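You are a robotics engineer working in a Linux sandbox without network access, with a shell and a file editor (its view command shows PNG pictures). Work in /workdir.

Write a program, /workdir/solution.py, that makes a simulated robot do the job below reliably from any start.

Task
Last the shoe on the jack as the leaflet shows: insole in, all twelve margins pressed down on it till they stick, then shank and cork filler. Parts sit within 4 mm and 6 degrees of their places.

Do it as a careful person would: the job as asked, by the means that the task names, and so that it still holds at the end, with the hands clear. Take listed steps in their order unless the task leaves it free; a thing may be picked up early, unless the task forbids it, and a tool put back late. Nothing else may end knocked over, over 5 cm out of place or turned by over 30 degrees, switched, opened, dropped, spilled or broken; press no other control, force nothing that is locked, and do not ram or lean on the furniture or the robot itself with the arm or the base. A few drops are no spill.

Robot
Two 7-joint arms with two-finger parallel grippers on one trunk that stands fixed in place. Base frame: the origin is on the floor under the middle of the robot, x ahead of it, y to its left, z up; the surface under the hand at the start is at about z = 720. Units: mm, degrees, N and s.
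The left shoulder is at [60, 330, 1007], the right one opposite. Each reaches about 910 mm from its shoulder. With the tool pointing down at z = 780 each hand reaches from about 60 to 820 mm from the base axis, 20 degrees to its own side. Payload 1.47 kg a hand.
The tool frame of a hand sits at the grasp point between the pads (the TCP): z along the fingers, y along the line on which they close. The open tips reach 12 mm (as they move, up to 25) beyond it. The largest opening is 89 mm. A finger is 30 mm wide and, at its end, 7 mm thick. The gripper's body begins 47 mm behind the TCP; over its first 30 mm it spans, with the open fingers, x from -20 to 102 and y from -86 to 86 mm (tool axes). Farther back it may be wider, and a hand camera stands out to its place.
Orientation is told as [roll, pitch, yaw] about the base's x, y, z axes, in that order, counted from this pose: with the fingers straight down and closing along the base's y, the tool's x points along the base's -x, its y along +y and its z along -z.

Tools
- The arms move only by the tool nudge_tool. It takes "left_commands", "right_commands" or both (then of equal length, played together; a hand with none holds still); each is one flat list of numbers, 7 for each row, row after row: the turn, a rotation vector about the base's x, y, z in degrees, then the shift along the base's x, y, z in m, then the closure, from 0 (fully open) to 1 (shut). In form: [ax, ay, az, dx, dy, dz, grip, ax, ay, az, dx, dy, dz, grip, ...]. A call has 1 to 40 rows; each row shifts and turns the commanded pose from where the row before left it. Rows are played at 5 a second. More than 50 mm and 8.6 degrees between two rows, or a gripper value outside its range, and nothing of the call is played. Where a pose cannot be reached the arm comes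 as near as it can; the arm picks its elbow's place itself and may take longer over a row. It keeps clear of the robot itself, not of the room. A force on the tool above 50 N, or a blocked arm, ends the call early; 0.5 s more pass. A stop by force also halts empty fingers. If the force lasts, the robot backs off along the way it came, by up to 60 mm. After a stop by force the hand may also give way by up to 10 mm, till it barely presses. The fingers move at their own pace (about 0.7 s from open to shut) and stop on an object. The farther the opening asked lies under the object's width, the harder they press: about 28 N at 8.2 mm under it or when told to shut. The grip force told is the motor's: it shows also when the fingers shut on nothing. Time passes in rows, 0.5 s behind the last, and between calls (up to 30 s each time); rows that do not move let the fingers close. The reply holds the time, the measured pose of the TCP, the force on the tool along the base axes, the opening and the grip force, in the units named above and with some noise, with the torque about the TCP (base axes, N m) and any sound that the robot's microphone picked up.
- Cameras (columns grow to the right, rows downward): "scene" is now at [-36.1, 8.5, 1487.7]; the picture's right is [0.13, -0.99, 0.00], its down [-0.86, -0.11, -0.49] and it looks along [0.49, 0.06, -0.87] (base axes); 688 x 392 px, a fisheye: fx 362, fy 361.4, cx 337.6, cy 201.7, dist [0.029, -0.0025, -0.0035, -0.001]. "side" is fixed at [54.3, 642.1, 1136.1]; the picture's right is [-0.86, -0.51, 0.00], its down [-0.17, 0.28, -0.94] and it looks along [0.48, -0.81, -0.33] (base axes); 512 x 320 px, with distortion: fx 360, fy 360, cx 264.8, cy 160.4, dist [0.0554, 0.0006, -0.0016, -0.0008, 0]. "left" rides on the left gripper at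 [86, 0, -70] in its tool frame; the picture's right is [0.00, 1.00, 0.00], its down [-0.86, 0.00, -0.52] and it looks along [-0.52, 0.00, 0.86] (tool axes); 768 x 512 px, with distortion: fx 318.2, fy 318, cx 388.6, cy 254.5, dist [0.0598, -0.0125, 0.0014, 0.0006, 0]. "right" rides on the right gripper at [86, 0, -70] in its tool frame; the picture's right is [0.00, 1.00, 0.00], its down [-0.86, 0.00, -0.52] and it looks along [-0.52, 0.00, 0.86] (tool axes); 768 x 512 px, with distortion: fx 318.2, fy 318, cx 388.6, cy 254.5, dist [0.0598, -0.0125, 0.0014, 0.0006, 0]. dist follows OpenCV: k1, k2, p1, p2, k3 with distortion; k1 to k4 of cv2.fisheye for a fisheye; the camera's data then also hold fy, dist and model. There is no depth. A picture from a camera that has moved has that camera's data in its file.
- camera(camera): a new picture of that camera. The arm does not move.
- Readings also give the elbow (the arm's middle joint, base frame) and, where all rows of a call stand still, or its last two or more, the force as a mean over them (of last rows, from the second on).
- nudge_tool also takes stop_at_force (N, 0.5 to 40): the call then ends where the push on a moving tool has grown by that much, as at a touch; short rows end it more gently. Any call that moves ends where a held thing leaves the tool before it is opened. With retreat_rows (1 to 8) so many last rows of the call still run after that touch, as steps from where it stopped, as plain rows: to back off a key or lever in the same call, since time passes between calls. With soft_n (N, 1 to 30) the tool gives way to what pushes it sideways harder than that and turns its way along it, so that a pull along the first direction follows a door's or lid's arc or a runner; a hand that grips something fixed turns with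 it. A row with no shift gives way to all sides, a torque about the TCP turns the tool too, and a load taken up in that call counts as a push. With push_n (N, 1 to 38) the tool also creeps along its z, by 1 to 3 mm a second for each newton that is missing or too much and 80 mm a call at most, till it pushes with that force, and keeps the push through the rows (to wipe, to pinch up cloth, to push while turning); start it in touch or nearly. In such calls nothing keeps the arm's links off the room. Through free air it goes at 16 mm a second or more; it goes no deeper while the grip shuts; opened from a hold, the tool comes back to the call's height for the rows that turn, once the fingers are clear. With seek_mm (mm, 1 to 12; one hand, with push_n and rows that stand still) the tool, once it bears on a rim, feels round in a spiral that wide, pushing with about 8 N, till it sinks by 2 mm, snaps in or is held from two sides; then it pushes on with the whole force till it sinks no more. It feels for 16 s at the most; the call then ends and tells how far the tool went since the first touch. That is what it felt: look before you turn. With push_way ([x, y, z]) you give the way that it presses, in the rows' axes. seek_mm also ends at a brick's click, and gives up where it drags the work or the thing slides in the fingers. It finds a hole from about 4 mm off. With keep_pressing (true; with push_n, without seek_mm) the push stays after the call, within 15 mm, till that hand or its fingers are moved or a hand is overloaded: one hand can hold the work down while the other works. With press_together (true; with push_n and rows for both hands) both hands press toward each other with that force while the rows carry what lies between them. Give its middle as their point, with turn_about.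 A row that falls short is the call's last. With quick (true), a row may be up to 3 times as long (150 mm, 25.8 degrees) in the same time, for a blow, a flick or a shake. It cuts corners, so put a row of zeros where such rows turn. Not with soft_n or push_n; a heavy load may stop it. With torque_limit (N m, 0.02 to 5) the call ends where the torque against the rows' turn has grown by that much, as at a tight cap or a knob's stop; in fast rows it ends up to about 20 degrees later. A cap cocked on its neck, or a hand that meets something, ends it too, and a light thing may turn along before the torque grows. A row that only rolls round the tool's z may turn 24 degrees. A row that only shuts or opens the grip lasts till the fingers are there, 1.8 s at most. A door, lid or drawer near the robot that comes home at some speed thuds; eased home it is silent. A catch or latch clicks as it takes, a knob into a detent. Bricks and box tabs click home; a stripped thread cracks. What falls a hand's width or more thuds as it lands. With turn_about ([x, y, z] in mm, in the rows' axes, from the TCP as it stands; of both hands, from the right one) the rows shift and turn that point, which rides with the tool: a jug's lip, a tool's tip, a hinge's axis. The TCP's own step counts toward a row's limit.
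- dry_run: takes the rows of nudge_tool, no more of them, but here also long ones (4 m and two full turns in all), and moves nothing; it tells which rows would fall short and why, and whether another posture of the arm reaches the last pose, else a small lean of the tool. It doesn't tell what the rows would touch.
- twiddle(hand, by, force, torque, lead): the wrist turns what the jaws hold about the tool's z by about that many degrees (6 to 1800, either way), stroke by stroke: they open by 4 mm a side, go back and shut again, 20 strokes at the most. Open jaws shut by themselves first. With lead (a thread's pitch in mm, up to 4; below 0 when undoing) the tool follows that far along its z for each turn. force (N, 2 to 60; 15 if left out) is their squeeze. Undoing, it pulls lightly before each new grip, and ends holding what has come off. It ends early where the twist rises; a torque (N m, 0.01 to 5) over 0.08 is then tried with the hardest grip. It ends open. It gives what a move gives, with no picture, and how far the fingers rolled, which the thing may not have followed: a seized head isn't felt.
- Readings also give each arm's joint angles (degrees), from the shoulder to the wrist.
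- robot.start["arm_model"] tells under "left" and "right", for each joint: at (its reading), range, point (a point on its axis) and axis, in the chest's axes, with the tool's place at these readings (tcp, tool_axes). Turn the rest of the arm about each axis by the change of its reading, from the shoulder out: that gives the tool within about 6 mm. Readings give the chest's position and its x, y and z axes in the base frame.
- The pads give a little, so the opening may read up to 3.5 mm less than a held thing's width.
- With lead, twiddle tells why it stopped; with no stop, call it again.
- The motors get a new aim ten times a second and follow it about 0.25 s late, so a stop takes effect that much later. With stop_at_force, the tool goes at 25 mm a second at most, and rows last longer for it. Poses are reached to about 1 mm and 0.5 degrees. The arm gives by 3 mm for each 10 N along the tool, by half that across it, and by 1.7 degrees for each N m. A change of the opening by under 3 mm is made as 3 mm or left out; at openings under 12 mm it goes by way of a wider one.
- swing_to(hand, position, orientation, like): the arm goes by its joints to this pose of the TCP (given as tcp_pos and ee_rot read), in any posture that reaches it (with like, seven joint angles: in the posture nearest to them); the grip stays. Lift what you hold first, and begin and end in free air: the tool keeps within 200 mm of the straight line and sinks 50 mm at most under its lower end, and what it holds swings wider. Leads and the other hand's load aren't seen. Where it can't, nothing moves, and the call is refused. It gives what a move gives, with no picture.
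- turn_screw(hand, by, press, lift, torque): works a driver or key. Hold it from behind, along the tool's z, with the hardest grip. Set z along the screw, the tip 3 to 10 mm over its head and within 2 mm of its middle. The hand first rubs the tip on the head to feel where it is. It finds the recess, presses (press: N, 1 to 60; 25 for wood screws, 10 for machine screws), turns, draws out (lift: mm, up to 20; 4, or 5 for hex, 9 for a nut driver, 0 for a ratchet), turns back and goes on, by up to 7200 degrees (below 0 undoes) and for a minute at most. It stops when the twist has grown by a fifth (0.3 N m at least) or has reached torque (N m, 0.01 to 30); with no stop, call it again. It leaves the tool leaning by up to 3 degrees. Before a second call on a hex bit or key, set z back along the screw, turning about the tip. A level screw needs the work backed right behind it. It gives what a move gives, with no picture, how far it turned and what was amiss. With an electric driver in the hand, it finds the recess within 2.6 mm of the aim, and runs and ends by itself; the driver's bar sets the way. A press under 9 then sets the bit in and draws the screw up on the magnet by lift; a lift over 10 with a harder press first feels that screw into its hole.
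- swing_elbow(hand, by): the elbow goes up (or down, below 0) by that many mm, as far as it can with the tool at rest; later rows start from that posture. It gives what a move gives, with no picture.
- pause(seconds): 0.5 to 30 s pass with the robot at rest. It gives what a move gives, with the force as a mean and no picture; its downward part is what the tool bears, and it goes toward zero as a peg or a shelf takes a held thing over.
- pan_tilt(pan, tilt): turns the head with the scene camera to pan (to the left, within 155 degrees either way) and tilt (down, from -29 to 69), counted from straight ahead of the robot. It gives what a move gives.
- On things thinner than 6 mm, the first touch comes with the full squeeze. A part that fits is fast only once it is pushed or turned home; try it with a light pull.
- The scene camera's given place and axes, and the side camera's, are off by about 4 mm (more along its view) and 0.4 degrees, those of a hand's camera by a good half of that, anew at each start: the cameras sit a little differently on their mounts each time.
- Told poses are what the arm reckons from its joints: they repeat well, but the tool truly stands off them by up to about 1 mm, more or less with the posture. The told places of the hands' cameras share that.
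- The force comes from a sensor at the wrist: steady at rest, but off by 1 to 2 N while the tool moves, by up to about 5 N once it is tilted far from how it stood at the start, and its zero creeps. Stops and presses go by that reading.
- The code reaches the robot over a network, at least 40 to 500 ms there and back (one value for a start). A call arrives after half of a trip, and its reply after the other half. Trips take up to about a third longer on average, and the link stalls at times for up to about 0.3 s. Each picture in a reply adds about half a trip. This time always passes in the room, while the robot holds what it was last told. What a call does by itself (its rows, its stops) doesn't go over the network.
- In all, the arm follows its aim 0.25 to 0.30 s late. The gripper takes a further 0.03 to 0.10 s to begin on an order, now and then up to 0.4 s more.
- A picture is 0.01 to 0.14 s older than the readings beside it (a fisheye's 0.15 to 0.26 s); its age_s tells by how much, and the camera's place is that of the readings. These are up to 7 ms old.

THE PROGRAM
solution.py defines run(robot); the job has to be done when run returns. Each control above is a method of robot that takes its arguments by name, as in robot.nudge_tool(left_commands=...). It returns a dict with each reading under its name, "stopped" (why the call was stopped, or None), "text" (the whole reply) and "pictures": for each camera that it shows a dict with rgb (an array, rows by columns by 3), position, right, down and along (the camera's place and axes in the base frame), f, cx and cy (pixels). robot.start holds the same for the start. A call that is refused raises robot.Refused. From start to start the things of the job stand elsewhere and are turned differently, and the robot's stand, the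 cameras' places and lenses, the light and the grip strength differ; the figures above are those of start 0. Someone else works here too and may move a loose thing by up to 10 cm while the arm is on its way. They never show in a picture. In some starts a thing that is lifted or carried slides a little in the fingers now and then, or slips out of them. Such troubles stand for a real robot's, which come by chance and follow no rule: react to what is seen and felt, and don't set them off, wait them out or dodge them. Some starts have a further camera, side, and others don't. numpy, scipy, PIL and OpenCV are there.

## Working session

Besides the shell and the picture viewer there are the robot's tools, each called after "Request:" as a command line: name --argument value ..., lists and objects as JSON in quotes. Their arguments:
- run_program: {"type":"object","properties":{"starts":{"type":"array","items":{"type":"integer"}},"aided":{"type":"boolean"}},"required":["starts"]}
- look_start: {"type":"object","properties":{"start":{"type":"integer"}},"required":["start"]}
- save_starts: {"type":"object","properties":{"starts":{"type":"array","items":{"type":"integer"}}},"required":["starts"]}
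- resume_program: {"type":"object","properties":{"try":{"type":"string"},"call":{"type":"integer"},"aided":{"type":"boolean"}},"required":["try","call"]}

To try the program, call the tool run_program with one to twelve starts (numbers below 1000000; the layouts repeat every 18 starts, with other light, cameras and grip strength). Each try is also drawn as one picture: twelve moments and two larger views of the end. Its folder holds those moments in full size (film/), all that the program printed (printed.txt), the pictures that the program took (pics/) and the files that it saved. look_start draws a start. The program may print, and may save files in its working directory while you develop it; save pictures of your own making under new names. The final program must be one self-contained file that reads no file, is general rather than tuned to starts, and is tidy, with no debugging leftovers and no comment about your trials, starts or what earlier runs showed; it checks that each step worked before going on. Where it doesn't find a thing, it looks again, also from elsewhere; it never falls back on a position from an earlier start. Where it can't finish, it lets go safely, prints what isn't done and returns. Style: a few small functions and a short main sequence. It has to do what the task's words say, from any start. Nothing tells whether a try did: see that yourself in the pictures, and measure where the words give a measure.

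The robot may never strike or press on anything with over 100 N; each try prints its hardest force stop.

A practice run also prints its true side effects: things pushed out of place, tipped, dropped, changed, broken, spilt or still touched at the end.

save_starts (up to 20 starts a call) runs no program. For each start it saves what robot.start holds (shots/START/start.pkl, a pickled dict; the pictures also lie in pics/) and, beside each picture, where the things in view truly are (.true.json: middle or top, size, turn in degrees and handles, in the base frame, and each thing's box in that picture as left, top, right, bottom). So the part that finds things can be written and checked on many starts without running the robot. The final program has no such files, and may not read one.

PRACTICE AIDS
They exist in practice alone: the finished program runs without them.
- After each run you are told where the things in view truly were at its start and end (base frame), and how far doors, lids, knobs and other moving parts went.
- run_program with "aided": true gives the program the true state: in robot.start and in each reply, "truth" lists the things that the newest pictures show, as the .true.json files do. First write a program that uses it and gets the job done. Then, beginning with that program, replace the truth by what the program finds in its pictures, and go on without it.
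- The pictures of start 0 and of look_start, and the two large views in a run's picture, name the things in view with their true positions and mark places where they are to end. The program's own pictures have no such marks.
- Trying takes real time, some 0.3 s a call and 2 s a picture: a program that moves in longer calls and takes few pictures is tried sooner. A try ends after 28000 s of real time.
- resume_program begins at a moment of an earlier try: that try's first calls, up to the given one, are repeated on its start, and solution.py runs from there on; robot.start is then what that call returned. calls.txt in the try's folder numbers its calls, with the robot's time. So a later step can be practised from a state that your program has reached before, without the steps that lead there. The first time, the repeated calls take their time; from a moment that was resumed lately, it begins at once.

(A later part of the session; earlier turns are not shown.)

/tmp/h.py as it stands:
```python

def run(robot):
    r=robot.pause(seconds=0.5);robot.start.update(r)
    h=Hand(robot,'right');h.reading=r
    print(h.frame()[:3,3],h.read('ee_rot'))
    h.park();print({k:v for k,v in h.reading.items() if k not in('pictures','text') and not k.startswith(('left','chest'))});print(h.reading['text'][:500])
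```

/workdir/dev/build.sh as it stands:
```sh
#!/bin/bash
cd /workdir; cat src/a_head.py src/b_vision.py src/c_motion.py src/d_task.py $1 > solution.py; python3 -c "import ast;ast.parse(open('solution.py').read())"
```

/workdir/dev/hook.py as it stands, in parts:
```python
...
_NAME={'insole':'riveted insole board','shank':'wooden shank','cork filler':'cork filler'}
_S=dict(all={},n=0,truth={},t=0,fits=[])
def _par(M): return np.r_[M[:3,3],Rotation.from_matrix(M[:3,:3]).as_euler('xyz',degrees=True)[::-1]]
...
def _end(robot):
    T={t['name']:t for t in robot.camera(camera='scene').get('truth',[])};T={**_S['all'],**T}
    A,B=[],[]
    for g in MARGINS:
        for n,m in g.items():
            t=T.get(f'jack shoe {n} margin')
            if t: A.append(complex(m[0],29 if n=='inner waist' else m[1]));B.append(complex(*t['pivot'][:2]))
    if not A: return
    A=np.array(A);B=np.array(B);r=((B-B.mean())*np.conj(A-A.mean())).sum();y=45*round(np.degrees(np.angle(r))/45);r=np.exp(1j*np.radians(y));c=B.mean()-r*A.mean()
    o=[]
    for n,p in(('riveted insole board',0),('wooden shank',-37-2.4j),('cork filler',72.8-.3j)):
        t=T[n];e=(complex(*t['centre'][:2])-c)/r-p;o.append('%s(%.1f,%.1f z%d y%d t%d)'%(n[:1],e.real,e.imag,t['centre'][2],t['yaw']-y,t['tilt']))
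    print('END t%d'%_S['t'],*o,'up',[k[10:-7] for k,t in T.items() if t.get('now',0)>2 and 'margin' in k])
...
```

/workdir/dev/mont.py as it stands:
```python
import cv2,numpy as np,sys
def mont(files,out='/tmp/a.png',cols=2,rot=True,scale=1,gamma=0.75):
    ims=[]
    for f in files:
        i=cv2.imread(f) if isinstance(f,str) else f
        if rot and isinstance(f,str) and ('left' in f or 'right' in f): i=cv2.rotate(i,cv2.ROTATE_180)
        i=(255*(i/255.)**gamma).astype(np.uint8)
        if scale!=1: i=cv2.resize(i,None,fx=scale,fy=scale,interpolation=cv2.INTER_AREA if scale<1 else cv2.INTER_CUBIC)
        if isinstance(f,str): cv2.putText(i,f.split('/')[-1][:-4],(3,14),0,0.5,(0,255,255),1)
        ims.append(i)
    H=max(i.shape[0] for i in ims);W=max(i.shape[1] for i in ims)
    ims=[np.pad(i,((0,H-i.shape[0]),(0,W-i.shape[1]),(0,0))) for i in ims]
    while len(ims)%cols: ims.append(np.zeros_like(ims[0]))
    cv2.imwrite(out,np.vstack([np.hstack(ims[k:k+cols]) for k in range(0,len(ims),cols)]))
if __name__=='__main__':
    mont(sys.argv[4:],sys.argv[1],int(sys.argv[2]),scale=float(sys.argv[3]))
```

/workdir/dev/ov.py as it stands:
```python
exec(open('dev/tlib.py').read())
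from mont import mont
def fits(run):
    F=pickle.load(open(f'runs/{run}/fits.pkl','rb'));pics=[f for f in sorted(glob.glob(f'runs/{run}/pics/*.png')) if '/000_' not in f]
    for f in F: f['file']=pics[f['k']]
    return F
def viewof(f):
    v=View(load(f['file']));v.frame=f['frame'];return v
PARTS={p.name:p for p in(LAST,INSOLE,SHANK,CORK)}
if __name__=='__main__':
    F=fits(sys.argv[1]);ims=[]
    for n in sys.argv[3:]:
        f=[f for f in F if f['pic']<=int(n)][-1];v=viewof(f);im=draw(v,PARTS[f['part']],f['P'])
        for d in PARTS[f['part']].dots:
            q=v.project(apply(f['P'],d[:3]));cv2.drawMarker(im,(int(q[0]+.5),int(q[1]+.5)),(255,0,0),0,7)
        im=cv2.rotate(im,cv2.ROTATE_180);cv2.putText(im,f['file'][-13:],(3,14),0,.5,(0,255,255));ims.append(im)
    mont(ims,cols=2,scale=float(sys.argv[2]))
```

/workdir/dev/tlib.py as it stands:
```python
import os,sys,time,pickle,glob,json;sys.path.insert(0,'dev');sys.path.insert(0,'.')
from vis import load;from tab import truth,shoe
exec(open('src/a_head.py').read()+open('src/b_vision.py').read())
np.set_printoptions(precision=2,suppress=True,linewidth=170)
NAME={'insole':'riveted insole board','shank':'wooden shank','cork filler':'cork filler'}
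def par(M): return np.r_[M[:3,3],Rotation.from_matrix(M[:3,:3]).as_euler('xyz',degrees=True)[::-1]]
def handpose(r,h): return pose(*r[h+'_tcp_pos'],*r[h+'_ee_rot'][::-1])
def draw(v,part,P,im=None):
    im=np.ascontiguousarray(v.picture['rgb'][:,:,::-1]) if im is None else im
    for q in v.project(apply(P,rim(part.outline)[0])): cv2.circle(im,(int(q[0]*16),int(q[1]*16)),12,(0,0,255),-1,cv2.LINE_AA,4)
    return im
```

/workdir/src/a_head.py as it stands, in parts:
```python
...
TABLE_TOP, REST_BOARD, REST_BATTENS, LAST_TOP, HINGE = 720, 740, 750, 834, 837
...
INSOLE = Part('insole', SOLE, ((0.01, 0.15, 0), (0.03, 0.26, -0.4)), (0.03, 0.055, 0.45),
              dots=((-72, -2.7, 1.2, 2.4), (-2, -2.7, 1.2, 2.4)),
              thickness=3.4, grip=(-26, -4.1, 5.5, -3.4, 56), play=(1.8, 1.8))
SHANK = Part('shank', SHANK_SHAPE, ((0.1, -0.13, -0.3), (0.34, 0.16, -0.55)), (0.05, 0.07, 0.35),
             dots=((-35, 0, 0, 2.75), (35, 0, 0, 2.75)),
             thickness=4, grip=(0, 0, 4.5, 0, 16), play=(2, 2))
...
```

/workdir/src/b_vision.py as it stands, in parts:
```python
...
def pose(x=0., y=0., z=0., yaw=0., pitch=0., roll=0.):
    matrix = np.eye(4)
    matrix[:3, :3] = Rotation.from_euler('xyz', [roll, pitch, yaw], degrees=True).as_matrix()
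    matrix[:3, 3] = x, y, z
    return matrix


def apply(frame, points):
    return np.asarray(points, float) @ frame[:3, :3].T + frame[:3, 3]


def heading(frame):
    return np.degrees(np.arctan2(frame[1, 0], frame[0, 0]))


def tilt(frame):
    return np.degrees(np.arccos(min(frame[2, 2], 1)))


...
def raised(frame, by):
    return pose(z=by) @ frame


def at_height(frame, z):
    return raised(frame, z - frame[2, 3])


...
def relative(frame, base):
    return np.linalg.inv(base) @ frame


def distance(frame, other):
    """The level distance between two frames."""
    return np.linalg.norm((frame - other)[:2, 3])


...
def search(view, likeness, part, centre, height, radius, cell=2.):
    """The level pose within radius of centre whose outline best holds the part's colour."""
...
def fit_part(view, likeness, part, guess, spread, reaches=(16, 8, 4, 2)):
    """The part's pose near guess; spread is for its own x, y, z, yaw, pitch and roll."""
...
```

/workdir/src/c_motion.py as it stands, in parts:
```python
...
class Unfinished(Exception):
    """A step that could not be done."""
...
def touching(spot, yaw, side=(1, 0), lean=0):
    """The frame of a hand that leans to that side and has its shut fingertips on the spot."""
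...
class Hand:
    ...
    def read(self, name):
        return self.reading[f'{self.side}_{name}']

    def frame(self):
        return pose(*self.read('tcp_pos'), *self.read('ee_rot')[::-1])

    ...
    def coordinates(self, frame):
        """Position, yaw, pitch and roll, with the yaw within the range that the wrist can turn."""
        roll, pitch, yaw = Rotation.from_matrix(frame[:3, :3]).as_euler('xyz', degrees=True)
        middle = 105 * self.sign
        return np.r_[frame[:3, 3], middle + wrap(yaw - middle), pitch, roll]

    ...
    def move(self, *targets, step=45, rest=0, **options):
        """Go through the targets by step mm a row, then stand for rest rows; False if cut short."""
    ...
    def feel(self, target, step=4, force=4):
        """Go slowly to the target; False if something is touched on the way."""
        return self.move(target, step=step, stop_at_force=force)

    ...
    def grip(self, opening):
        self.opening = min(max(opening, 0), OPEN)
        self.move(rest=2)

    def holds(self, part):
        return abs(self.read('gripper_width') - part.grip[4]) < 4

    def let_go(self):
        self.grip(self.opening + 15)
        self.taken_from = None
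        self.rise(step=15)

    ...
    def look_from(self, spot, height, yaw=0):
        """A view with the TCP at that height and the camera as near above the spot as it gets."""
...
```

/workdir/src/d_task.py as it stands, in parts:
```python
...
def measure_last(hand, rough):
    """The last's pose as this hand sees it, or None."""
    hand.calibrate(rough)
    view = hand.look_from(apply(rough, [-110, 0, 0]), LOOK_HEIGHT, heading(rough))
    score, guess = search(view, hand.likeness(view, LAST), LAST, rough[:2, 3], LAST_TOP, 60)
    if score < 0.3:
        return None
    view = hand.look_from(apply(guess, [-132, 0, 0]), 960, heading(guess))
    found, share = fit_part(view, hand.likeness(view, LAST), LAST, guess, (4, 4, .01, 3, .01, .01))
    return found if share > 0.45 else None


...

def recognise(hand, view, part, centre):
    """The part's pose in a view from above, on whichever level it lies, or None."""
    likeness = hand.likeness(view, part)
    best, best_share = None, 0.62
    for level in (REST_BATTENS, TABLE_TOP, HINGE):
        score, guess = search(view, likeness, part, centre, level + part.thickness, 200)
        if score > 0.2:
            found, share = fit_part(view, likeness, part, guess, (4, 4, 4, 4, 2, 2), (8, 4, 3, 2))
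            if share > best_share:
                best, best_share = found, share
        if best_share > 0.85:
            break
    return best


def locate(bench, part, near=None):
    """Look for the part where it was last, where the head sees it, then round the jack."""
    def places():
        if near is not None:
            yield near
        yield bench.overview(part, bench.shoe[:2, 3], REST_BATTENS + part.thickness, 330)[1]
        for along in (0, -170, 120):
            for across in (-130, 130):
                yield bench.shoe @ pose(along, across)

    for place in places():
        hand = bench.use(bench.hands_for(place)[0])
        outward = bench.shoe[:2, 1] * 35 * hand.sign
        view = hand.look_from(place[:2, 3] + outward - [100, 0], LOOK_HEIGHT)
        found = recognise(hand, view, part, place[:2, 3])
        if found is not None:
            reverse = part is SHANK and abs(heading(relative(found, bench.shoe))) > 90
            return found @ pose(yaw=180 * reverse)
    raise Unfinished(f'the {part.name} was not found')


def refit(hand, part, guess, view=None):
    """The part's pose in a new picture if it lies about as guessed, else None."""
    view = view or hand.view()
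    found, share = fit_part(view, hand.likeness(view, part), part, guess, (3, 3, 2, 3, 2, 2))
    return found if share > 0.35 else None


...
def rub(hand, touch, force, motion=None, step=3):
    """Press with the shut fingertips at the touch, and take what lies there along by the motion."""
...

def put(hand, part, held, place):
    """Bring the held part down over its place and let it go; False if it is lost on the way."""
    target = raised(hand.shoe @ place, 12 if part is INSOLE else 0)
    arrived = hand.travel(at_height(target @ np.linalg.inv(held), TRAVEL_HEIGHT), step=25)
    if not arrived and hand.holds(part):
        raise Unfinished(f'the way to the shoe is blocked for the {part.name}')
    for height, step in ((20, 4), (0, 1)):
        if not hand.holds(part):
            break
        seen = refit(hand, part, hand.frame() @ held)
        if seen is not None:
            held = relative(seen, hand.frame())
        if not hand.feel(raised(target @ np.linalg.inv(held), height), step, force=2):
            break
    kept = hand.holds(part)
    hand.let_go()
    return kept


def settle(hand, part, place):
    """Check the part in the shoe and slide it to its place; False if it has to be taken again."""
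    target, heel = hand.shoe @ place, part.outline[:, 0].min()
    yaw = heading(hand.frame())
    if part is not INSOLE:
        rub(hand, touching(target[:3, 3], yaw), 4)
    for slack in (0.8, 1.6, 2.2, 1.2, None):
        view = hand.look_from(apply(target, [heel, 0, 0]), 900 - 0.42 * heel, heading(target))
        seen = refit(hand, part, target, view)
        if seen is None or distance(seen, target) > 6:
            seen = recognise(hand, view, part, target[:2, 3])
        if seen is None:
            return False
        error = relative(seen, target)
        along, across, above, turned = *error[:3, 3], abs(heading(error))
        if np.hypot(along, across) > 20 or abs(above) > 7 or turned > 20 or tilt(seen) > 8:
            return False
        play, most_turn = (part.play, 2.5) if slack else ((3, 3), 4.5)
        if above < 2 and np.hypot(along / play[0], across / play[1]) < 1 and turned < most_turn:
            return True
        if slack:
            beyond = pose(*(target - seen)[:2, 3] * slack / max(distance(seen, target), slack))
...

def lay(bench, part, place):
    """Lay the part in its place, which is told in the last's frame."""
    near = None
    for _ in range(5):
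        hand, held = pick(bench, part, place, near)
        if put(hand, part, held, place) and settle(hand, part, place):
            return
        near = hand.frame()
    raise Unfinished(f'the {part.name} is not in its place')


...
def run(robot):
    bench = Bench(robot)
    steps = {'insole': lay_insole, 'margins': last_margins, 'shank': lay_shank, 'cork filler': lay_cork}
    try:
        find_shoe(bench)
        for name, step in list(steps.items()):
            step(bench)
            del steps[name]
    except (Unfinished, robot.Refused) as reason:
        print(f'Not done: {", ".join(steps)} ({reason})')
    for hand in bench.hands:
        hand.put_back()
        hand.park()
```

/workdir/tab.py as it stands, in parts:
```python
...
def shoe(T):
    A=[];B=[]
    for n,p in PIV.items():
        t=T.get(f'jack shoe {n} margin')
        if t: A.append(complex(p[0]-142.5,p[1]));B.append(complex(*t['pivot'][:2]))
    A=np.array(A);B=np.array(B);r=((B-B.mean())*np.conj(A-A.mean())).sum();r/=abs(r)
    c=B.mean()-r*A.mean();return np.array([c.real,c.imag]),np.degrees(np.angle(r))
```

```bash
cd /workdir; python3 - <<'E'
s=open('src/d_task.py').read()
a=s.index('def put(');b=s.index('def lay(')
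s=s[:a]+'''def put(hand, part, held, place):
    """Bring the held part down over its place and let it go; False if it is lost on the way."""
    target = raised(hand.shoe @ place, 12 if part is INSOLE else 0)
    over = raised(target @ np.linalg.inv(held), 36)
    if not hand.move(at_height(hand.frame(), over[2, 3]), over, step=25) and hand.holds(part):
        raise Unfinished(f'the way to the shoe is blocked for the {part.name}')
    for height, step in ((16, 4), (0, 1)):
        if not hand.holds(part):
            break
        seen = refit(hand, part, hand.frame() @ held)
        if seen is not None:
            held = relative(seen, hand.frame())
        if not hand.feel(raised(target @ np.linalg.inv(held), height), step, force=2):
            break
    kept = hand.holds(part)
    hand.let_go()
    return kept


def inspect(hand, part, target):
    """The part's pose counted from the target, or None if it does not lie about there."""
    heel = part.outline[:, 0].min()
    view = hand.look_from(apply(target, [heel, 0, 0]), 900 - 0.42 * heel, heading(target))
    seen = refit(hand, part, target, view)
    if seen is None or distance(seen, target) > 6:
        seen = recognise(hand, view, part, target[:2, 3])
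    if seen is None or distance(seen, target) > 20 or tilt(seen) > 8:
        return None
    error = relative(seen, target)
    return error if abs(error[2, 3]) < 7 and abs(heading(error)) < 20 else None


def close_enough(error, play, turn):
    return np.linalg.norm(error[:2, 3] / play) < 1 and abs(heading(error)) < turn and error[2, 3] < 2


def settle(hand, part, place):
    """Check the part in the shoe and slide it to its place; False if it has to be taken again."""
    target, yaw = hand.shoe @ place, heading(hand.frame())
    if part is not INSOLE:
        rub(hand, touching(target[:3, 3], yaw), 4)
    error, slack = inspect(hand, part, target), 0.4
    for _ in range(4):
        if error is None or close_enough(error, part.play, 2.5):
            break
        way = -error[:2, 3] / (np.linalg.norm(error[:2, 3]) + 1e-6)
        start = target @ pose(*error[:2, 3], 0, heading(error))
        rub(hand, touching(start[:3, 3], yaw), 2.5, target @ pose(*way * slack) @ np.linalg.inv(start), 1)
        error = inspect(hand, part, target)
        if error is not None:
            slack = np.clip(slack - error[:2, 3] @ way, 0, 2.5)
    return error is not None and close_enough(error, 3, 4.5)


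'''+s[b:]
a=s.index('def recognise(');b=s.index('def locate(')
s=s[:a]+'''def recognise(hand, view, part, centre):
    """The part's pose in a view from above, on whichever level it lies, or None."""
    likeness = hand.likeness(view, part)
    best, best_share = None, 0.62
    for level in (REST_BATTENS, TABLE_TOP, HINGE):
        score, guess = search(view, likeness, part, centre, level + part.thickness, 200)
        if score > 0.2:
            found, share = fit_part(view, likeness, part, guess, (4, 4, 4, 4, 2, 2), (8, 4, 3, 2))
            if share > best_share:
                best, best_share = found, share
    if best is not None and part is SHANK and abs(heading(relative(best, hand.shoe))) > 90:
        return best @ pose(yaw=180)
    return best


'''+s[b:]
s=s.replace('''            reverse = part is SHANK and abs(heading(relative(found, bench.shoe))) > 90
            return found @ pose(yaw=180 * reverse)
''','''            return found
''')
open('src/d_task.py','w').write(s)
s=open('dev/hook.py').read()
s=s.replace("t%d)'%(n[:1]","t%d)'%(n[:1]")
open('dev/hook.py','w').write(s)
E
cat > dev/drop.py <<'E'

# ---- simulated drops
_put0=put;_rng=[None];_left={'insole':1,'shank':2,'cork filler':2}
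def put(hand,part,held,place):
    if _rng[0] is None: _rng[0]=np.random.default_rng(int(abs(sum(hand.robot.start['left_joint angles']))*10)+SEED)
    if _left[part.name]>0 and hand.frame()[2,3]<830:
        _left[part.name]-=1
        over=raised(hand.shoe@place@np.linalg.inv(held),36+12*(part is INSOLE));up=at_height(hand.frame(),over[2,3])
        A,B,C=(hand.coordinates(f) for f in(hand.frame(),up,over));l1=np.linalg.norm((B-A)[:3]);l2=np.linalg.norm((C-B)[:3]);s=_rng[0].uniform(0.15,1)*(l1+l2)
        if s<l1: hand.move(pose(*A+(B-A)*s/l1),step=25)
        else: hand.move(up,pose(*B+(C-B)*(s-l1)/l2),step=25)
        hand.grip(hand.opening+22);hand.move(rest=5);hand.let_go();hand.view()
        t=_S['all'].get(_NAME[part.name]);print(_S['n'],'DROP',part.name,'at',_par(relative(hand.frame(),hand.shoe))[:2],'h',min(s,l1).round(),'->',_par(relative(pose(*t['centre'],t['yaw']),pose(*hand.shoe[:2,3],0,heading(hand.shoe))))[:4],'tilt',t['tilt'],t['foot_top_z'])
        return False
    return _put0(hand,part,held,place)
E
(cat dev/hook.py; echo SEED=0; cat dev/drop.py) > /tmp/h.py; bash dev/build.sh /tmp/h.py; python3 -c "import solution"
```

```text
(no output)
```

Request:
run_program --starts '[1,3,8,10,15,17]' --aided true

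```text
start 1: the program ran to its end; ended at 125 s after 75 calls; force stops 0; side effects: none; picture: runs/023_start1/film.png
truly, at the start (base frame, mm): riveted insole board middle [428.0, 123.0, 754.0], turned 16.0 degrees; wooden shank middle [321.0, -200.0, 752.0], turned 16.0 degrees; cork filler middle [463.0, -161.0, 752.0], turned 16.0 degrees; jack shoe inner waist margin middle [393.0, 8.0, 848.0], turned to 102.0 degrees (shut 0.0, open 102.0); jack shoe inner quarter margin middle [329.0, 9.0, 847.0], turned to 102.0 degrees (shut 0.0, open 102.0); jack shoe inner ball margin middle [462.0, 22.0, 849.0], turned to 102.0 degrees (shut 0.0, open 102.0); jack shoe inner heel corner margin middle [284.0, 6.0, 847.0], turned to 102.0 degrees (shut 0.0, open 102.0); jack shoe outer waist margin middle [393.0, -65.0, 847.0], turned to 102.0 degrees (shut 0.0, open 102.0); jack shoe outer quarter margin middle [328.0, -61.0, 846.0], turned to 102.0 degrees (shut 0.0, open 102.0); jack shoe heel back margin middle [266.0, -25.0, 847.0], turned to 102.0 degrees (shut 0.0, open 102.0); jack shoe inner toe margin middle [525.0, 14.0, 847.0], turned to 102.0 degrees (shut 0.0, open 102.0); jack shoe outer heel corner margin middle [284.0, -55.0, 847.0], turned to 102.0 degrees (shut 0.0, open 102.0); jack shoe outer ball margin middle [464.0, -74.0, 848.0], turned to 102.0 degrees (shut 0.0, open 102.0); jack shoe outer toe margin middle [525.0, -58.0, 847.0], turned to 102.0 degrees (shut 0.0, open 102.0); jack shoe toe tip margin middle [558.0, -22.0, 846.0], turned to 102.0 degrees (shut 0.0, open 102.0); insole rest middle [428.0, 123.0, 735.0], turned 16.0 degrees
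truly, at the end (base frame, mm): riveted insole board middle [397.0, 82.0, 749.0], turned 13.0 degrees; wooden shank middle [321.0, -200.0, 752.0], turned 16.0 degrees; cork filler middle [463.0, -161.0, 752.0], turned 16.0 degrees; jack shoe outer quarter margin middle [328.0, -61.0, 846.0], turned to 102.0 degrees (shut 0.0, open 102.0); jack shoe outer waist margin middle [393.0, -65.0, 847.0], turned to 102.0 degrees (shut 0.0, open 102.0); jack shoe outer heel corner margin middle [284.0, -55.0, 847.0], turned to 102.0 degrees (shut 0.0, open 102.0); jack shoe outer ball margin middle [464.0, -74.0, 848.0], turned to 102.0 degrees (shut 0.0, open 102.0); filler rest middle [398.0, -178.0, 735.0], turned 16.0 degrees; jack shoe heel back margin middle [266.0, -25.0, 847.0], turned to 102.0 degrees (shut 0.0, open 102.0); jack shoe inner quarter margin middle [329.0, 9.0, 847.0], turned to 102.0 degrees (shut 0.0, open 102.0); lasted black shoe middle [515.0, 590.0, 786.0], turned -90.0 degrees; jack shoe inner heel corner margin middle [284.0, 6.0, 847.0], turned to 102.0 degrees (shut 0.0, open 102.0); jack shoe inner waist margin middle [393.0, 8.0, 848.0], turned to 102.0 degrees (shut 0.0, open 102.0); jack shoe outer toe margin middle [525.0, -58.0, 847.0], turned to 102.0 degrees (shut 0.0, open 102.0); insole rest middle [428.0, 123.0, 735.0], turned 16.0 degrees; jack shoe inner ball margin middle [462.0, 22.0, 849.0], turned to 102.4 degrees (shut 0.0, open 102.0)
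truly, parts that move: jack shoe inner waist margin turns from 0 (shut) to 102 (open) degrees: 102 at the start, 102 to 102 on the way, 102 at the end; jack shoe inner quarter margin turns from 0 (shut) to 102 (open) degrees: 102 at the start, 102 to 102 on the way, 102 at the end; jack shoe inner ball margin turns from 0 (shut) to 102 (open) degrees: 102 at the start, 102 to 102.4 on the way, 102.4 at the end; jack shoe inner heel corner margin turns from 0 (shut) to 102 (open) degrees: 102 at the start, 102 to 102 on the way, 102 at the end; jack shoe outer waist margin turns from 0 (shut) to 102 (open) degrees: 102 at the start, 102 to 102 on the way, 102 at the end; jack shoe outer quarter margin turns from 0 (shut) to 102 (open) degrees: 102 at the start, 102 to 102 on the way, 102 at the end; jack shoe heel back margin turns from 0 (shut) to 102 (open) degrees: 102 at the start, 102 to 102 on the way, 102 at the end; jack shoe inner toe margin turns from 0 (shut) to 102 (open) degrees: 102 at the start, 102 to 102 on the way, 102 at the end
['Not done: insole, margins, shank, cork filler (the insole was not found)\n']

start 3: the program ran to its end; ended at 230 s after 125 calls; force stops 0; side effects: none; picture: runs/023_start3/film.png
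truly, at the start (base frame, mm): riveted insole board middle [388.0, 123.0, 754.0], turned -12.0 degrees; wooden shank middle [390.0, -208.0, 752.0], turned -20.0 degrees; cork filler middle [527.0, -260.0, 752.0], turned -20.0 degrees; jack shoe inner ball margin middle [462.0, -28.0, 849.0], turned to 102.0 degrees (shut 0.0, open 102.0); jack shoe inner waist margin middle [393.0, -42.0, 848.0], turned to 102.0 degrees (shut 0.0, open 102.0); jack shoe inner toe margin middle [525.0, -36.0, 847.0], turned to 102.0 degrees (shut 0.0, open 102.0); jack shoe inner quarter margin middle [329.0, -41.0, 847.0], turned to 102.0 degrees (shut 0.0, open 102.0); jack shoe toe tip margin middle [558.0, -72.0, 846.0], turned to 102.0 degrees (shut 0.0, open 102.0); jack shoe outer toe margin middle [525.0, -108.0, 847.0], turned to 102.0 degrees (shut 0.0, open 102.0); jack shoe outer waist margin middle [393.0, -115.0, 847.0], turned to 102.0 degrees (shut 0.0, open 102.0); jack shoe inner heel corner margin middle [284.0, -44.0, 847.0], turned to 102.0 degrees (shut 0.0, open 102.0); jack shoe outer ball margin middle [464.0, -124.0, 848.0], turned to 102.0 degrees (shut 0.0, open 102.0); jack shoe outer quarter margin middle [329.0, -111.0, 846.0], turned to 102.0 degrees (shut 0.0, open 102.0); jack shoe outer heel corner margin middle [284.0, -105.0, 847.0], turned to 102.0 degrees (shut 0.0, open 102.0); jack shoe heel back margin middle [266.0, -75.0, 847.0], turned to 102.0 degrees (shut 0.0, open 102.0); insole rest middle [388.0, 124.0, 735.0], turned -12.0 degrees
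truly, at the end (base frame, mm): riveted insole board middle [398.0, 9.0, 730.0], turned 2.0 degrees; wooden shank middle [390.0, -208.0, 752.0], turned -20.0 degrees; cork filler middle [527.0, -260.0, 752.0], turned -20.0 degrees; jack shoe outer quarter margin middle [329.0, -111.0, 846.0], turned to 102.0 degrees (shut 0.0, open 102.0); jack shoe outer waist margin middle [393.0, -115.0, 847.0], turned to 102.0 degrees (shut 0.0, open 102.0); jack shoe outer heel corner margin middle [284.0, -105.0, 847.0], turned to 102.0 degrees (shut 0.0, open 102.0); jack shoe outer ball margin middle [464.0, -124.0, 848.0], turned to 102.0 degrees (shut 0.0, open 102.0); jack shoe heel back margin middle [266.0, -75.0, 847.0], turned to 102.0 degrees (shut 0.0, open 102.0); filler rest middle [464.0, -236.0, 735.0], turned -20.0 degrees; jack shoe inner heel corner margin middle [284.0, -44.0, 847.0], turned to 102.3 degrees (shut 0.0, open 102.0); jack shoe inner quarter margin middle [329.0, -41.0, 847.0], turned to 102.0 degrees (shut 0.0, open 102.0); jack shoe outer toe margin middle [525.0, -108.0, 847.0], turned to 102.0 degrees (shut 0.0, open 102.0); lasted black shoe middle [515.0, 540.0, 786.0], turned -90.0 degrees; jack shoe inner waist margin middle [393.0, -42.0, 848.0], turned to 103.5 degrees (shut 0.0, open 102.0); insole rest middle [388.0, 124.0, 735.0], turned -12.0 degrees; jack shoe inner ball margin middle [462.0, -28.0, 849.0], turned to 102.6 degrees (shut 0.0, open 102.0)
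truly, parts that move: jack shoe inner ball margin turns from 0 (shut) to 102 (open) degrees: 102 at the start, 102 to 102.6 on the way, 102.6 at the end; jack shoe inner waist margin turns from 0 (shut) to 102 (open) degrees: 102 at the start, 102 to 103.5 on the way, 103.5 at the end; jack shoe inner toe margin turns from 0 (shut) to 102 (open) degrees: 102 at the start, 102 to 102.4 on the way, 102.4 at the end; jack shoe inner quarter margin turns from 0 (shut) to 102 (open) degrees: 102 at the start, 102 to 102 on the way, 102 at the end; jack shoe toe tip margin turns from 0 (shut) to 102 (open) degrees: 102 at the start, 102 to 102 on the way, 102 at the end; jack shoe outer toe margin turns from 0 (shut) to 102 (open) degrees: 102 at the start, 102 to 102 on the way, 102 at the end; jack shoe outer waist margin turns from 0 (shut) to 102 (open) degrees: 102 at the start, 102 to 102 on the way, 102 at the end; jack shoe inner heel corner margin turns from 0 (shut) to 102 (open) degrees: 102 at the start, 102 to 102.3 on the way, 102.3 at the end
['Not done: insole, margins, shank, cork filler (the insole could not be picked up)\n']

start 8: the program ran to its end; ended at 431 s after 249 calls; force stops 0; side effects: none; picture: runs/023_start8/film.png
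truly, at the start (base frame, mm): riveted insole board middle [458.0, 168.0, 754.0], turned -10.0 degrees; wooden shank middle [414.0, -150.0, 752.0], turned -25.0 degrees; cork filler middle [547.0, -213.0, 752.0], turned -25.0 degrees; jack shoe inner quarter margin middle [429.0, 9.0, 847.0], turned to 102.0 degrees (shut 0.0, open 102.0); jack shoe inner waist margin middle [493.0, 8.0, 848.0], turned to 102.0 degrees (shut 0.0, open 102.0); jack shoe inner heel corner margin middle [384.0, 6.0, 847.0], turned to 102.0 degrees (shut 0.0, open 102.0); jack shoe inner ball margin middle [562.0, 22.0, 849.0], turned to 102.0 degrees (shut 0.0, open 102.0); jack shoe heel back margin middle [366.0, -25.0, 847.0], turned to 102.0 degrees (shut 0.0, open 102.0); jack shoe outer quarter margin middle [428.0, -61.0, 846.0], turned to 102.0 degrees (shut 0.0, open 102.0); jack shoe outer heel corner margin middle [384.0, -55.0, 847.0], turned to 102.0 degrees (shut 0.0, open 102.0); jack shoe outer waist margin middle [493.0, -65.0, 847.0], turned to 102.0 degrees (shut 0.0, open 102.0); jack shoe inner toe margin middle [625.0, 14.0, 847.0], turned to 102.0 degrees (shut 0.0, open 102.0); jack shoe outer ball margin middle [564.0, -74.0, 848.0], turned to 102.0 degrees (shut 0.0, open 102.0); insole rest middle [458.0, 169.0, 735.0], turned -10.0 degrees; jack shoe outer toe margin middle [625.0, -58.0, 847.0], turned to 102.0 degrees (shut 0.0, open 102.0); jack shoe toe tip margin middle [658.0, -22.0, 846.0], turned to 102.0 degrees (shut 0.0, open 102.0)
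truly, at the end (base frame, mm): riveted insole board middle [512.0, -25.0, 838.0], turned -1.0 degrees; wooden shank middle [475.0, -27.0, 839.0], turned -1.0 degrees; cork filler middle [522.0, -163.0, 740.0], turned -18.0 degrees; jack shoe outer heel corner margin middle [391.0, -43.0, 839.0], turned to 0.6 degrees (shut 0.0, open 102.0); jack shoe outer quarter margin middle [429.0, -48.0, 839.0], turned to 0.5 degrees (shut 0.0, open 102.0); insole rest middle [458.0, 169.0, 735.0], turned -10.0 degrees; jack shoe heel back margin middle [380.0, -25.0, 839.0], turned to 0.5 degrees (shut 0.0, open 102.0); filler rest middle [487.0, -184.0, 735.0], turned -25.0 degrees; jack shoe outer waist margin middle [494.0, -52.0, 839.0], turned to 0.5 degrees (shut 0.0, open 102.0); jack shoe inner heel corner margin middle [391.0, -7.0, 839.0], turned to 0.5 degrees (shut 0.0, open 102.0); jack shoe inner quarter margin middle [428.0, -4.0, 839.0], turned to 0.5 degrees (shut 0.0, open 102.0); jack shoe outer ball margin middle [564.0, -59.0, 839.0], turned to 0.5 degrees (shut 0.0, open 102.0); jack shoe inner waist margin middle [494.0, -7.0, 839.0], turned to 0.5 degrees (shut 0.0, open 102.0)
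truly, parts that move: jack shoe inner quarter margin turns from 0 (shut) to 102 (open) degrees: 102 at the start, -0 to 102 on the way, 0.5 at the end; jack shoe inner waist margin turns from 0 (shut) to 102 (open) degrees: 102 at the start, -0 to 115.7 on the way, 0.5 at the end; jack shoe inner heel corner margin turns from 0 (shut) to 102 (open) degrees: 102 at the start, -0 to 102 on the way, 0.5 at the end; jack shoe inner ball margin turns from 0 (shut) to 102 (open) degrees: 102 at the start, -0 to 102 on the way, 0.5 at the end; jack shoe heel back margin turns from 0 (shut) to 102 (open) degrees: 102 at the start, -0 to 102 on the way, 0.5 at the end; jack shoe outer quarter margin turns from 0 (shut) to 102 (open) degrees: 102 at the start, -0 to 102 on the way, 0.5 at the end; jack shoe outer heel corner margin turns from 0 (shut) to 102 (open) degrees: 102 at the start, -0 to 102 on the way, 0.6 at the end; jack shoe outer waist margin turns from 0 (shut) to 102 (open) degrees: 102 at the start, -0 to 117.6 on the way, 0.5 at the end
['Not done: cork filler (the cork filler was not found)\n']

start 10: the program ran to its end; ended at 418 s after 236 calls; force stops 0; side effects: none; picture: runs/023_start10/film.png
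truly, at the start (base frame, mm): riveted insole board middle [437.0, 177.0, 754.0], turned 14.0 degrees; wooden shank middle [395.0, -124.0, 752.0], turned -19.0 degrees; cork filler middle [533.0, -173.0, 752.0], turned -19.0 degrees; jack shoe outer waist margin middle [443.0, -15.0, 847.0], turned to 102.0 degrees (shut 0.0, open 102.0); jack shoe outer quarter margin middle [378.0, -11.0, 846.0], turned to 102.0 degrees (shut 0.0, open 102.0); jack shoe outer ball margin middle [514.0, -24.0, 848.0], turned to 102.0 degrees (shut 0.0, open 102.0); jack shoe outer heel corner margin middle [334.0, -5.0, 847.0], turned to 102.0 degrees (shut 0.0, open 102.0); jack shoe inner quarter margin middle [379.0, 59.0, 847.0], turned to 102.0 degrees (shut 0.0, open 102.0); jack shoe inner heel corner margin middle [334.0, 56.0, 847.0], turned to 102.0 degrees (shut 0.0, open 102.0); jack shoe outer toe margin middle [575.0, -8.0, 847.0], turned to 102.0 degrees (shut 0.0, open 102.0); jack shoe inner waist margin middle [443.0, 58.0, 848.0], turned to 102.0 degrees (shut 0.0, open 102.0); jack shoe heel back margin middle [316.0, 25.0, 847.0], turned to 102.0 degrees (shut 0.0, open 102.0); filler rest middle [470.0, -150.0, 735.0], turned -19.0 degrees; jack shoe inner ball margin middle [512.0, 72.0, 849.0], turned to 102.0 degrees (shut 0.0, open 102.0); jack shoe toe tip margin middle [608.0, 28.0, 846.0], turned to 102.0 degrees (shut 0.0, open 102.0); jack shoe inner toe margin middle [575.0, 64.0, 847.0], turned to 102.0 degrees (shut 0.0, open 102.0)
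truly, at the end (base frame, mm): riveted insole board middle [462.0, 25.0, 838.0], turned -1.0 degrees; wooden shank middle [417.0, -58.0, 722.0], turned -16.0 degrees; cork filler middle [533.0, -173.0, 752.0], turned -19.0 degrees; jack shoe inner heel corner margin middle [341.0, 43.0, 839.0], turned to 0.5 degrees (shut 0.0, open 102.0); jack shoe inner quarter margin middle [378.0, 46.0, 839.0], turned to 0.5 degrees (shut 0.0, open 102.0); insole rest middle [437.0, 177.0, 735.0], turned 14.0 degrees; jack shoe heel back margin middle [330.0, 25.0, 839.0], turned to 0.5 degrees (shut 0.0, open 102.0); jack shoe inner waist margin middle [444.0, 43.0, 839.0], turned to 0.5 degrees (shut 0.0, open 102.0); filler rest middle [470.0, -150.0, 735.0], turned -19.0 degrees; jack shoe outer heel corner margin middle [341.0, 7.0, 839.0], turned to 0.5 degrees (shut 0.0, open 102.0); jack shoe inner ball margin middle [515.0, 57.0, 839.0], turned to 0.5 degrees (shut 0.0, open 102.0); jack shoe outer quarter margin middle [379.0, 2.0, 839.0], turned to 0.5 degrees (shut 0.0, open 102.0); jack shoe outer waist margin middle [444.0, -2.0, 839.0], turned to 0.5 degrees (shut 0.0, open 102.0); jack shoe inner toe margin middle [570.0, 52.0, 839.0], turned to 0.5 degrees (shut 0.0, open 102.0); jack shoe outer ball margin middle [514.0, -9.0, 839.0], turned to 0.5 degrees (shut 0.0, open 102.0)
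truly, parts that move: jack shoe outer waist margin turns from 0 (shut) to 102 (open) degrees: 102 at the start, -0 to 117.1 on the way, 0.5 at the end; jack shoe outer quarter margin turns from 0 (shut) to 102 (open) degrees: 102 at the start, -0 to 102 on the way, 0.5 at the end; jack shoe outer ball margin turns from 0 (shut) to 102 (open) degrees: 102 at the start, -0 to 102 on the way, 0.5 at the end; jack shoe outer heel corner margin turns from 0 (shut) to 102 (open) degrees: 102 at the start, -0 to 102 on the way, 0.5 at the end; jack shoe inner quarter margin turns from 0 (shut) to 102 (open) degrees: 102 at the start, -0 to 102 on the way, 0.5 at the end; jack shoe inner heel corner margin turns from 0 (shut) to 102 (open) degrees: 102 at the start, -0 to 102 on the way, 0.5 at the end; jack shoe outer toe margin turns from 0 (shut) to 102 (open) degrees: 102 at the start, -0 to 102 on the way, 0.6 at the end; jack shoe inner waist margin turns from 0 (shut) to 102 (open) degrees: 102 at the start, -0 to 118.8 on the way, 0.5 at the end
['Not done: shank, cork filler (the shank could not be picked up)\n']

start 15: the program ran to its end; ended at 110 s after 75 calls; force stops 0; side effects: none; picture: runs/023_start15/film.png
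truly, at the start (base frame, mm): riveted insole board middle [417.0, 132.0, 754.0], turned 7.0 degrees; wooden shank middle [397.0, -172.0, 752.0], turned -16.0 degrees; cork filler middle [538.0, -214.0, 752.0], turned -16.0 degrees; jack shoe inner ball margin middle [512.0, -28.0, 849.0], turned to 102.0 degrees (shut 0.0, open 102.0); jack shoe inner waist margin middle [443.0, -42.0, 848.0], turned to 102.0 degrees (shut 0.0, open 102.0); jack shoe inner quarter margin middle [379.0, -41.0, 847.0], turned to 102.0 degrees (shut 0.0, open 102.0); jack shoe inner toe margin middle [575.0, -36.0, 847.0], turned to 102.0 degrees (shut 0.0, open 102.0); jack shoe inner heel corner margin middle [334.0, -44.0, 847.0], turned to 102.0 degrees (shut 0.0, open 102.0); jack shoe outer heel corner margin middle [334.0, -105.0, 847.0], turned to 102.0 degrees (shut 0.0, open 102.0); jack shoe outer quarter margin middle [379.0, -111.0, 846.0], turned to 102.0 degrees (shut 0.0, open 102.0); jack shoe heel back margin middle [316.0, -75.0, 847.0], turned to 102.0 degrees (shut 0.0, open 102.0); jack shoe outer waist margin middle [443.0, -115.0, 847.0], turned to 102.0 degrees (shut 0.0, open 102.0); jack shoe outer ball margin middle [514.0, -124.0, 848.0], turned to 102.0 degrees (shut 0.0, open 102.0); jack shoe toe tip margin middle [608.0, -72.0, 846.0], turned to 102.0 degrees (shut 0.0, open 102.0); insole rest middle [417.0, 132.0, 735.0], turned 7.0 degrees; jack shoe outer toe margin middle [575.0, -108.0, 847.0], turned to 102.0 degrees (shut 0.0, open 102.0)
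truly, at the end (base frame, mm): riveted insole board middle [450.0, 54.0, 724.0], turned 1.0 degrees; wooden shank middle [397.0, -172.0, 752.0], turned -16.0 degrees; cork filler middle [538.0, -214.0, 752.0], turned -16.0 degrees; jack shoe outer heel corner margin middle [334.0, -105.0, 847.0], turned to 102.0 degrees (shut 0.0, open 102.0); jack shoe outer quarter margin middle [379.0, -111.0, 846.0], turned to 102.0 degrees (shut 0.0, open 102.0); jack shoe outer waist margin middle [443.0, -115.0, 847.0], turned to 102.0 degrees (shut 0.0, open 102.0); jack shoe heel back margin middle [316.0, -75.0, 847.0], turned to 102.0 degrees (shut 0.0, open 102.0); jack shoe outer ball margin middle [514.0, -124.0, 848.0], turned to 102.0 degrees (shut 0.0, open 102.0); jack shoe inner heel corner margin middle [334.0, -44.0, 847.0], turned to 102.0 degrees (shut 0.0, open 102.0); jack shoe inner quarter margin middle [379.0, -41.0, 847.0], turned to 102.0 degrees (shut 0.0, open 102.0); filler rest middle [474.0, -194.0, 735.0], turned -16.0 degrees; jack shoe inner waist margin middle [443.0, -42.0, 848.0], turned to 102.0 degrees (shut 0.0, open 102.0); insole rest middle [417.0, 132.0, 735.0], turned 7.0 degrees; lasted black shoe middle [565.0, 540.0, 786.0], turned -90.0 degrees; jack shoe outer toe margin middle [575.0, -108.0, 847.0], turned to 102.0 degrees (shut 0.0, open 102.0); jack shoe inner ball margin middle [512.0, -28.0, 849.0], turned to 102.3 degrees (shut 0.0, open 102.0)
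truly, parts that move: jack shoe inner ball margin turns from 0 (shut) to 102 (open) degrees: 102 at the start, 102 to 102.3 on the way, 102.3 at the end; jack shoe inner waist margin turns from 0 (shut) to 102 (open) degrees: 102 at the start, 102 to 102 on the way, 102 at the end; jack shoe inner quarter margin turns from 0 (shut) to 102 (open) degrees: 102 at the start, 102 to 102 on the way, 102 at the end; jack shoe inner toe margin turns from 0 (shut) to 102 (open) degrees: 102 at the start, 102 to 102 on the way, 102 at the end; jack shoe inner heel corner margin turns from 0 (shut) to 102 (open) degrees: 102 at the start, 102 to 102 on the way, 102 at the end; jack shoe outer heel corner margin turns from 0 (shut) to 102 (open) degrees: 102 at the start, 102 to 102 on the way, 102 at the end; jack shoe outer quarter margin turns from 0 (shut) to 102 (open) degrees: 102 at the start, 102 to 102 on the way, 102 at the end; jack shoe heel back margin turns from 0 (shut) to 102 (open) degrees: 102 at the start, 102 to 102 on the way, 102 at the end
['Not done: insole, margins, shank, cork filler (the insole was not found)\n']

start 17: the program ran to its end; ended at 600 s after 339 calls; force stops 0; side effects: none; picture: runs/023_start17/film.png
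truly, at the start (base frame, mm): riveted insole board middle [445.0, 53.0, 754.0], turned -6.0 degrees; wooden shank middle [330.0, -318.0, 752.0], turned 14.0 degrees; cork filler middle [473.0, -283.0, 752.0], turned 14.0 degrees; jack shoe inner quarter margin middle [379.0, -91.0, 847.0], turned to 102.0 degrees (shut 0.0, open 102.0); jack shoe inner waist margin middle [443.0, -92.0, 848.0], turned to 102.0 degrees (shut 0.0, open 102.0); jack shoe inner heel corner margin middle [334.0, -94.0, 847.0], turned to 102.0 degrees (shut 0.0, open 102.0); jack shoe inner ball margin middle [512.0, -78.0, 849.0], turned to 102.0 degrees (shut 0.0, open 102.0); jack shoe heel back margin middle [316.0, -125.0, 847.0], turned to 102.0 degrees (shut 0.0, open 102.0); jack shoe outer quarter margin middle [379.0, -161.0, 846.0], turned to 102.0 degrees (shut 0.0, open 102.0); jack shoe outer heel corner margin middle [334.0, -155.0, 847.0], turned to 102.0 degrees (shut 0.0, open 102.0); jack shoe outer waist margin middle [443.0, -165.0, 847.0], turned to 102.0 degrees (shut 0.0, open 102.0); jack shoe inner toe margin middle [575.0, -86.0, 847.0], turned to 102.0 degrees (shut 0.0, open 102.0); jack shoe outer ball margin middle [514.0, -174.0, 848.0], turned to 102.0 degrees (shut 0.0, open 102.0); jack shoe outer toe margin middle [575.0, -158.0, 847.0], turned to 102.0 degrees (shut 0.0, open 102.0); jack shoe toe tip margin middle [608.0, -122.0, 846.0], turned to 102.0 degrees (shut 0.0, open 102.0); insole rest middle [445.0, 54.0, 735.0], turned -6.0 degrees
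truly, at the end (base frame, mm): riveted insole board middle [464.0, -125.0, 838.0], turned 0.0 degrees; wooden shank middle [428.0, -127.0, 839.0], turned 0.0 degrees; cork filler middle [382.0, -241.0, 722.0], turned 180.0 degrees; jack shoe outer heel corner margin middle [341.0, -143.0, 839.0], turned to 0.5 degrees (shut 0.0, open 102.0); jack shoe outer quarter margin middle [379.0, -148.0, 839.0], turned to 0.6 degrees (shut 0.0, open 102.0); jack shoe heel back margin middle [330.0, -125.0, 839.0], turned to 0.5 degrees (shut 0.0, open 102.0); jack shoe outer waist margin middle [444.0, -152.0, 839.0], turned to 0.5 degrees (shut 0.0, open 102.0); jack shoe inner heel corner margin middle [341.0, -107.0, 839.0], turned to 0.5 degrees (shut 0.0, open 102.0); jack shoe inner quarter margin middle [378.0, -104.0, 839.0], turned to 0.6 degrees (shut 0.0, open 102.0); filler rest middle [408.0, -298.0, 735.0], turned 14.0 degrees; jack shoe outer ball margin middle [514.0, -159.0, 839.0], turned to 0.5 degrees (shut 0.0, open 102.0); jack shoe inner waist margin middle [444.0, -107.0, 839.0], turned to 0.5 degrees (shut 0.0, open 102.0); lasted black shoe middle [565.0, 490.0, 786.0], turned -90.0 degrees; jack shoe outer toe margin middle [570.0, -147.0, 839.0], turned to 0.5 degrees (shut 0.0, open 102.0); jack shoe inner ball margin middle [515.0, -93.0, 839.0], turned to 0.5 degrees (shut 0.0, open 102.0); jack shoe inner toe margin middle [570.0, -98.0, 839.0], turned to 0.5 degrees (shut 0.0, open 102.0)
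truly, parts that move: jack shoe inner quarter margin turns from 0 (shut) to 102 (open) degrees: 102 at the start, -0 to 102 on the way, 0.6 at the end; jack shoe inner waist margin turns from 0 (shut) to 102 (open) degrees: 102 at the start, -0 to 107.9 on the way, 0.5 at the end; jack shoe inner heel corner margin turns from 0 (shut) to 102 (open) degrees: 102 at the start, -0 to 102 on the way, 0.5 at the end; jack shoe inner ball margin turns from 0 (shut) to 102 (open) degrees: 102 at the start, -0 to 102 on the way, 0.5 at the end; jack shoe heel back margin turns from 0 (shut) to 102 (open) degrees: 102 at the start, -0 to 102 on the way, 0.5 at the end; jack shoe outer quarter margin turns from 0 (shut) to 102 (open) degrees: 102 at the start, -0 to 102 on the way, 0.6 at the end; jack shoe outer heel corner margin turns from 0 (shut) to 102 (open) degrees: 102 at the start, -0 to 102 on the way, 0.5 at the end; jack shoe outer waist margin turns from 0 (shut) to 102 (open) degrees: 102 at the start, -0 to 107.2 on the way, 0.5 at the end
['Not done: cork filler (the cork filler could not be picked up)\n']
```

```bash
cd /workdir; for s in 1 3 8 10 15 17; do echo == $s; grep 'DROP\|picked\|Not done' runs/023_start$s/log.txt | cut -c1-130 | grep -v 'picked'; done; python3 - <<'E'
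exec(open('dev/ov.py').read().split("if __name__")[0])
ims=[]
for s,p in((1,'insole'),(3,'insole'),(15,'insole'),(8,'cork filler'),(10,'shank'),(17,'cork filler')):
    run=f'023_start{s}';L=open(f'runs/{run}/log.txt').read().split('\n');n=int([l for l in L if 'DROP' in l][-1].split()[0])
    f=[f for f in fits(run) if f['pic']>n][0];im=cv2.rotate(cv2.imread(f['file']),cv2.ROTATE_180);ims.append(im[40:480,84:684])
mont(ims,cols=3,scale=.85)
E
```

```text
== 1
41 DROP insole at [-16.3  72.8] h 113.0 -> [-15.1 107.3 749.   12.7] tilt 180 [745.0, 753.0]
Not done: insole, margins, shank, cork filler (the insole was not found)
== 3
41 DROP insole at [-31.9  41.2] h 113.0 -> [-10.1  71.4 733.    7.9] tilt 10 [718.0, 749.0]
== 8
41 DROP insole at [-74.4 171.7] h 113.0 -> [-50.2 171.4 754.  -12. ] tilt 0 [750.0, 757.0]
154 DROP shank at [-48.8 -24.5] h 104.0 -> [-47.8 -25.  842.   -5. ] tilt 1 [840.0, 844.0]
199 DROP cork filler at [  35.9 -151. ] h 103.0 -> [  10.2 -155.   752.   -72. ] tilt 12 [739.0, 765.0]
216 DROP cork filler at [  15.4 -121.7] h 106.0 -> [  11.2 -138.   740.   -18. ] tilt 53 [719.0, 762.0]
Not done: cork filler (the cork filler was not found)
== 10
41 DROP insole at [-48.9 140.8] h 49.0 -> [-25.  149.1 754.   10.9] tilt 0 [750.0, 757.0]
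154 DROP shank at [ -67.3 -147.2] h 57.0 -> [ -66.4 -145.1  752.   -18.4] tilt 0 [750.0, 754.0]
171 DROP shank at [ -64.5 -129.1] h 103.0 -> [-45.1 -81.9 722.  -15.4] tilt 0 [720.0, 724.0]
== 15
41 DROP insole at [-43.6  75.9] h 113.0 -> [-12.9 128.7 724.    0.9] tilt 178 [715.0, 733.0]
Not done: insole, margins, shank, cork filler (the insole was not found)
== 17
41 DROP insole at [-44.6 177.9] h 66.0 -> [-17.2 179.9 754.   -8.9] tilt 0 [750.0, 757.0]
182 DROP shank at [ -91.4 -114.2] h 105.0 -> [ -91.9 -114.4  722.    10.1] tilt 0 [720.0, 724.0]
199 DROP shank at [ -93.1 -114.4] h 125.0 -> [ -91.9 -114.4  722.     8.1] tilt 0 [720.0, 724.0]
244 DROP cork filler at [  24.1 -106.6] h 105.0 -> [ -79.9 -109.4  722.  -179.9] tilt 180 [720.0, 724.0]
```

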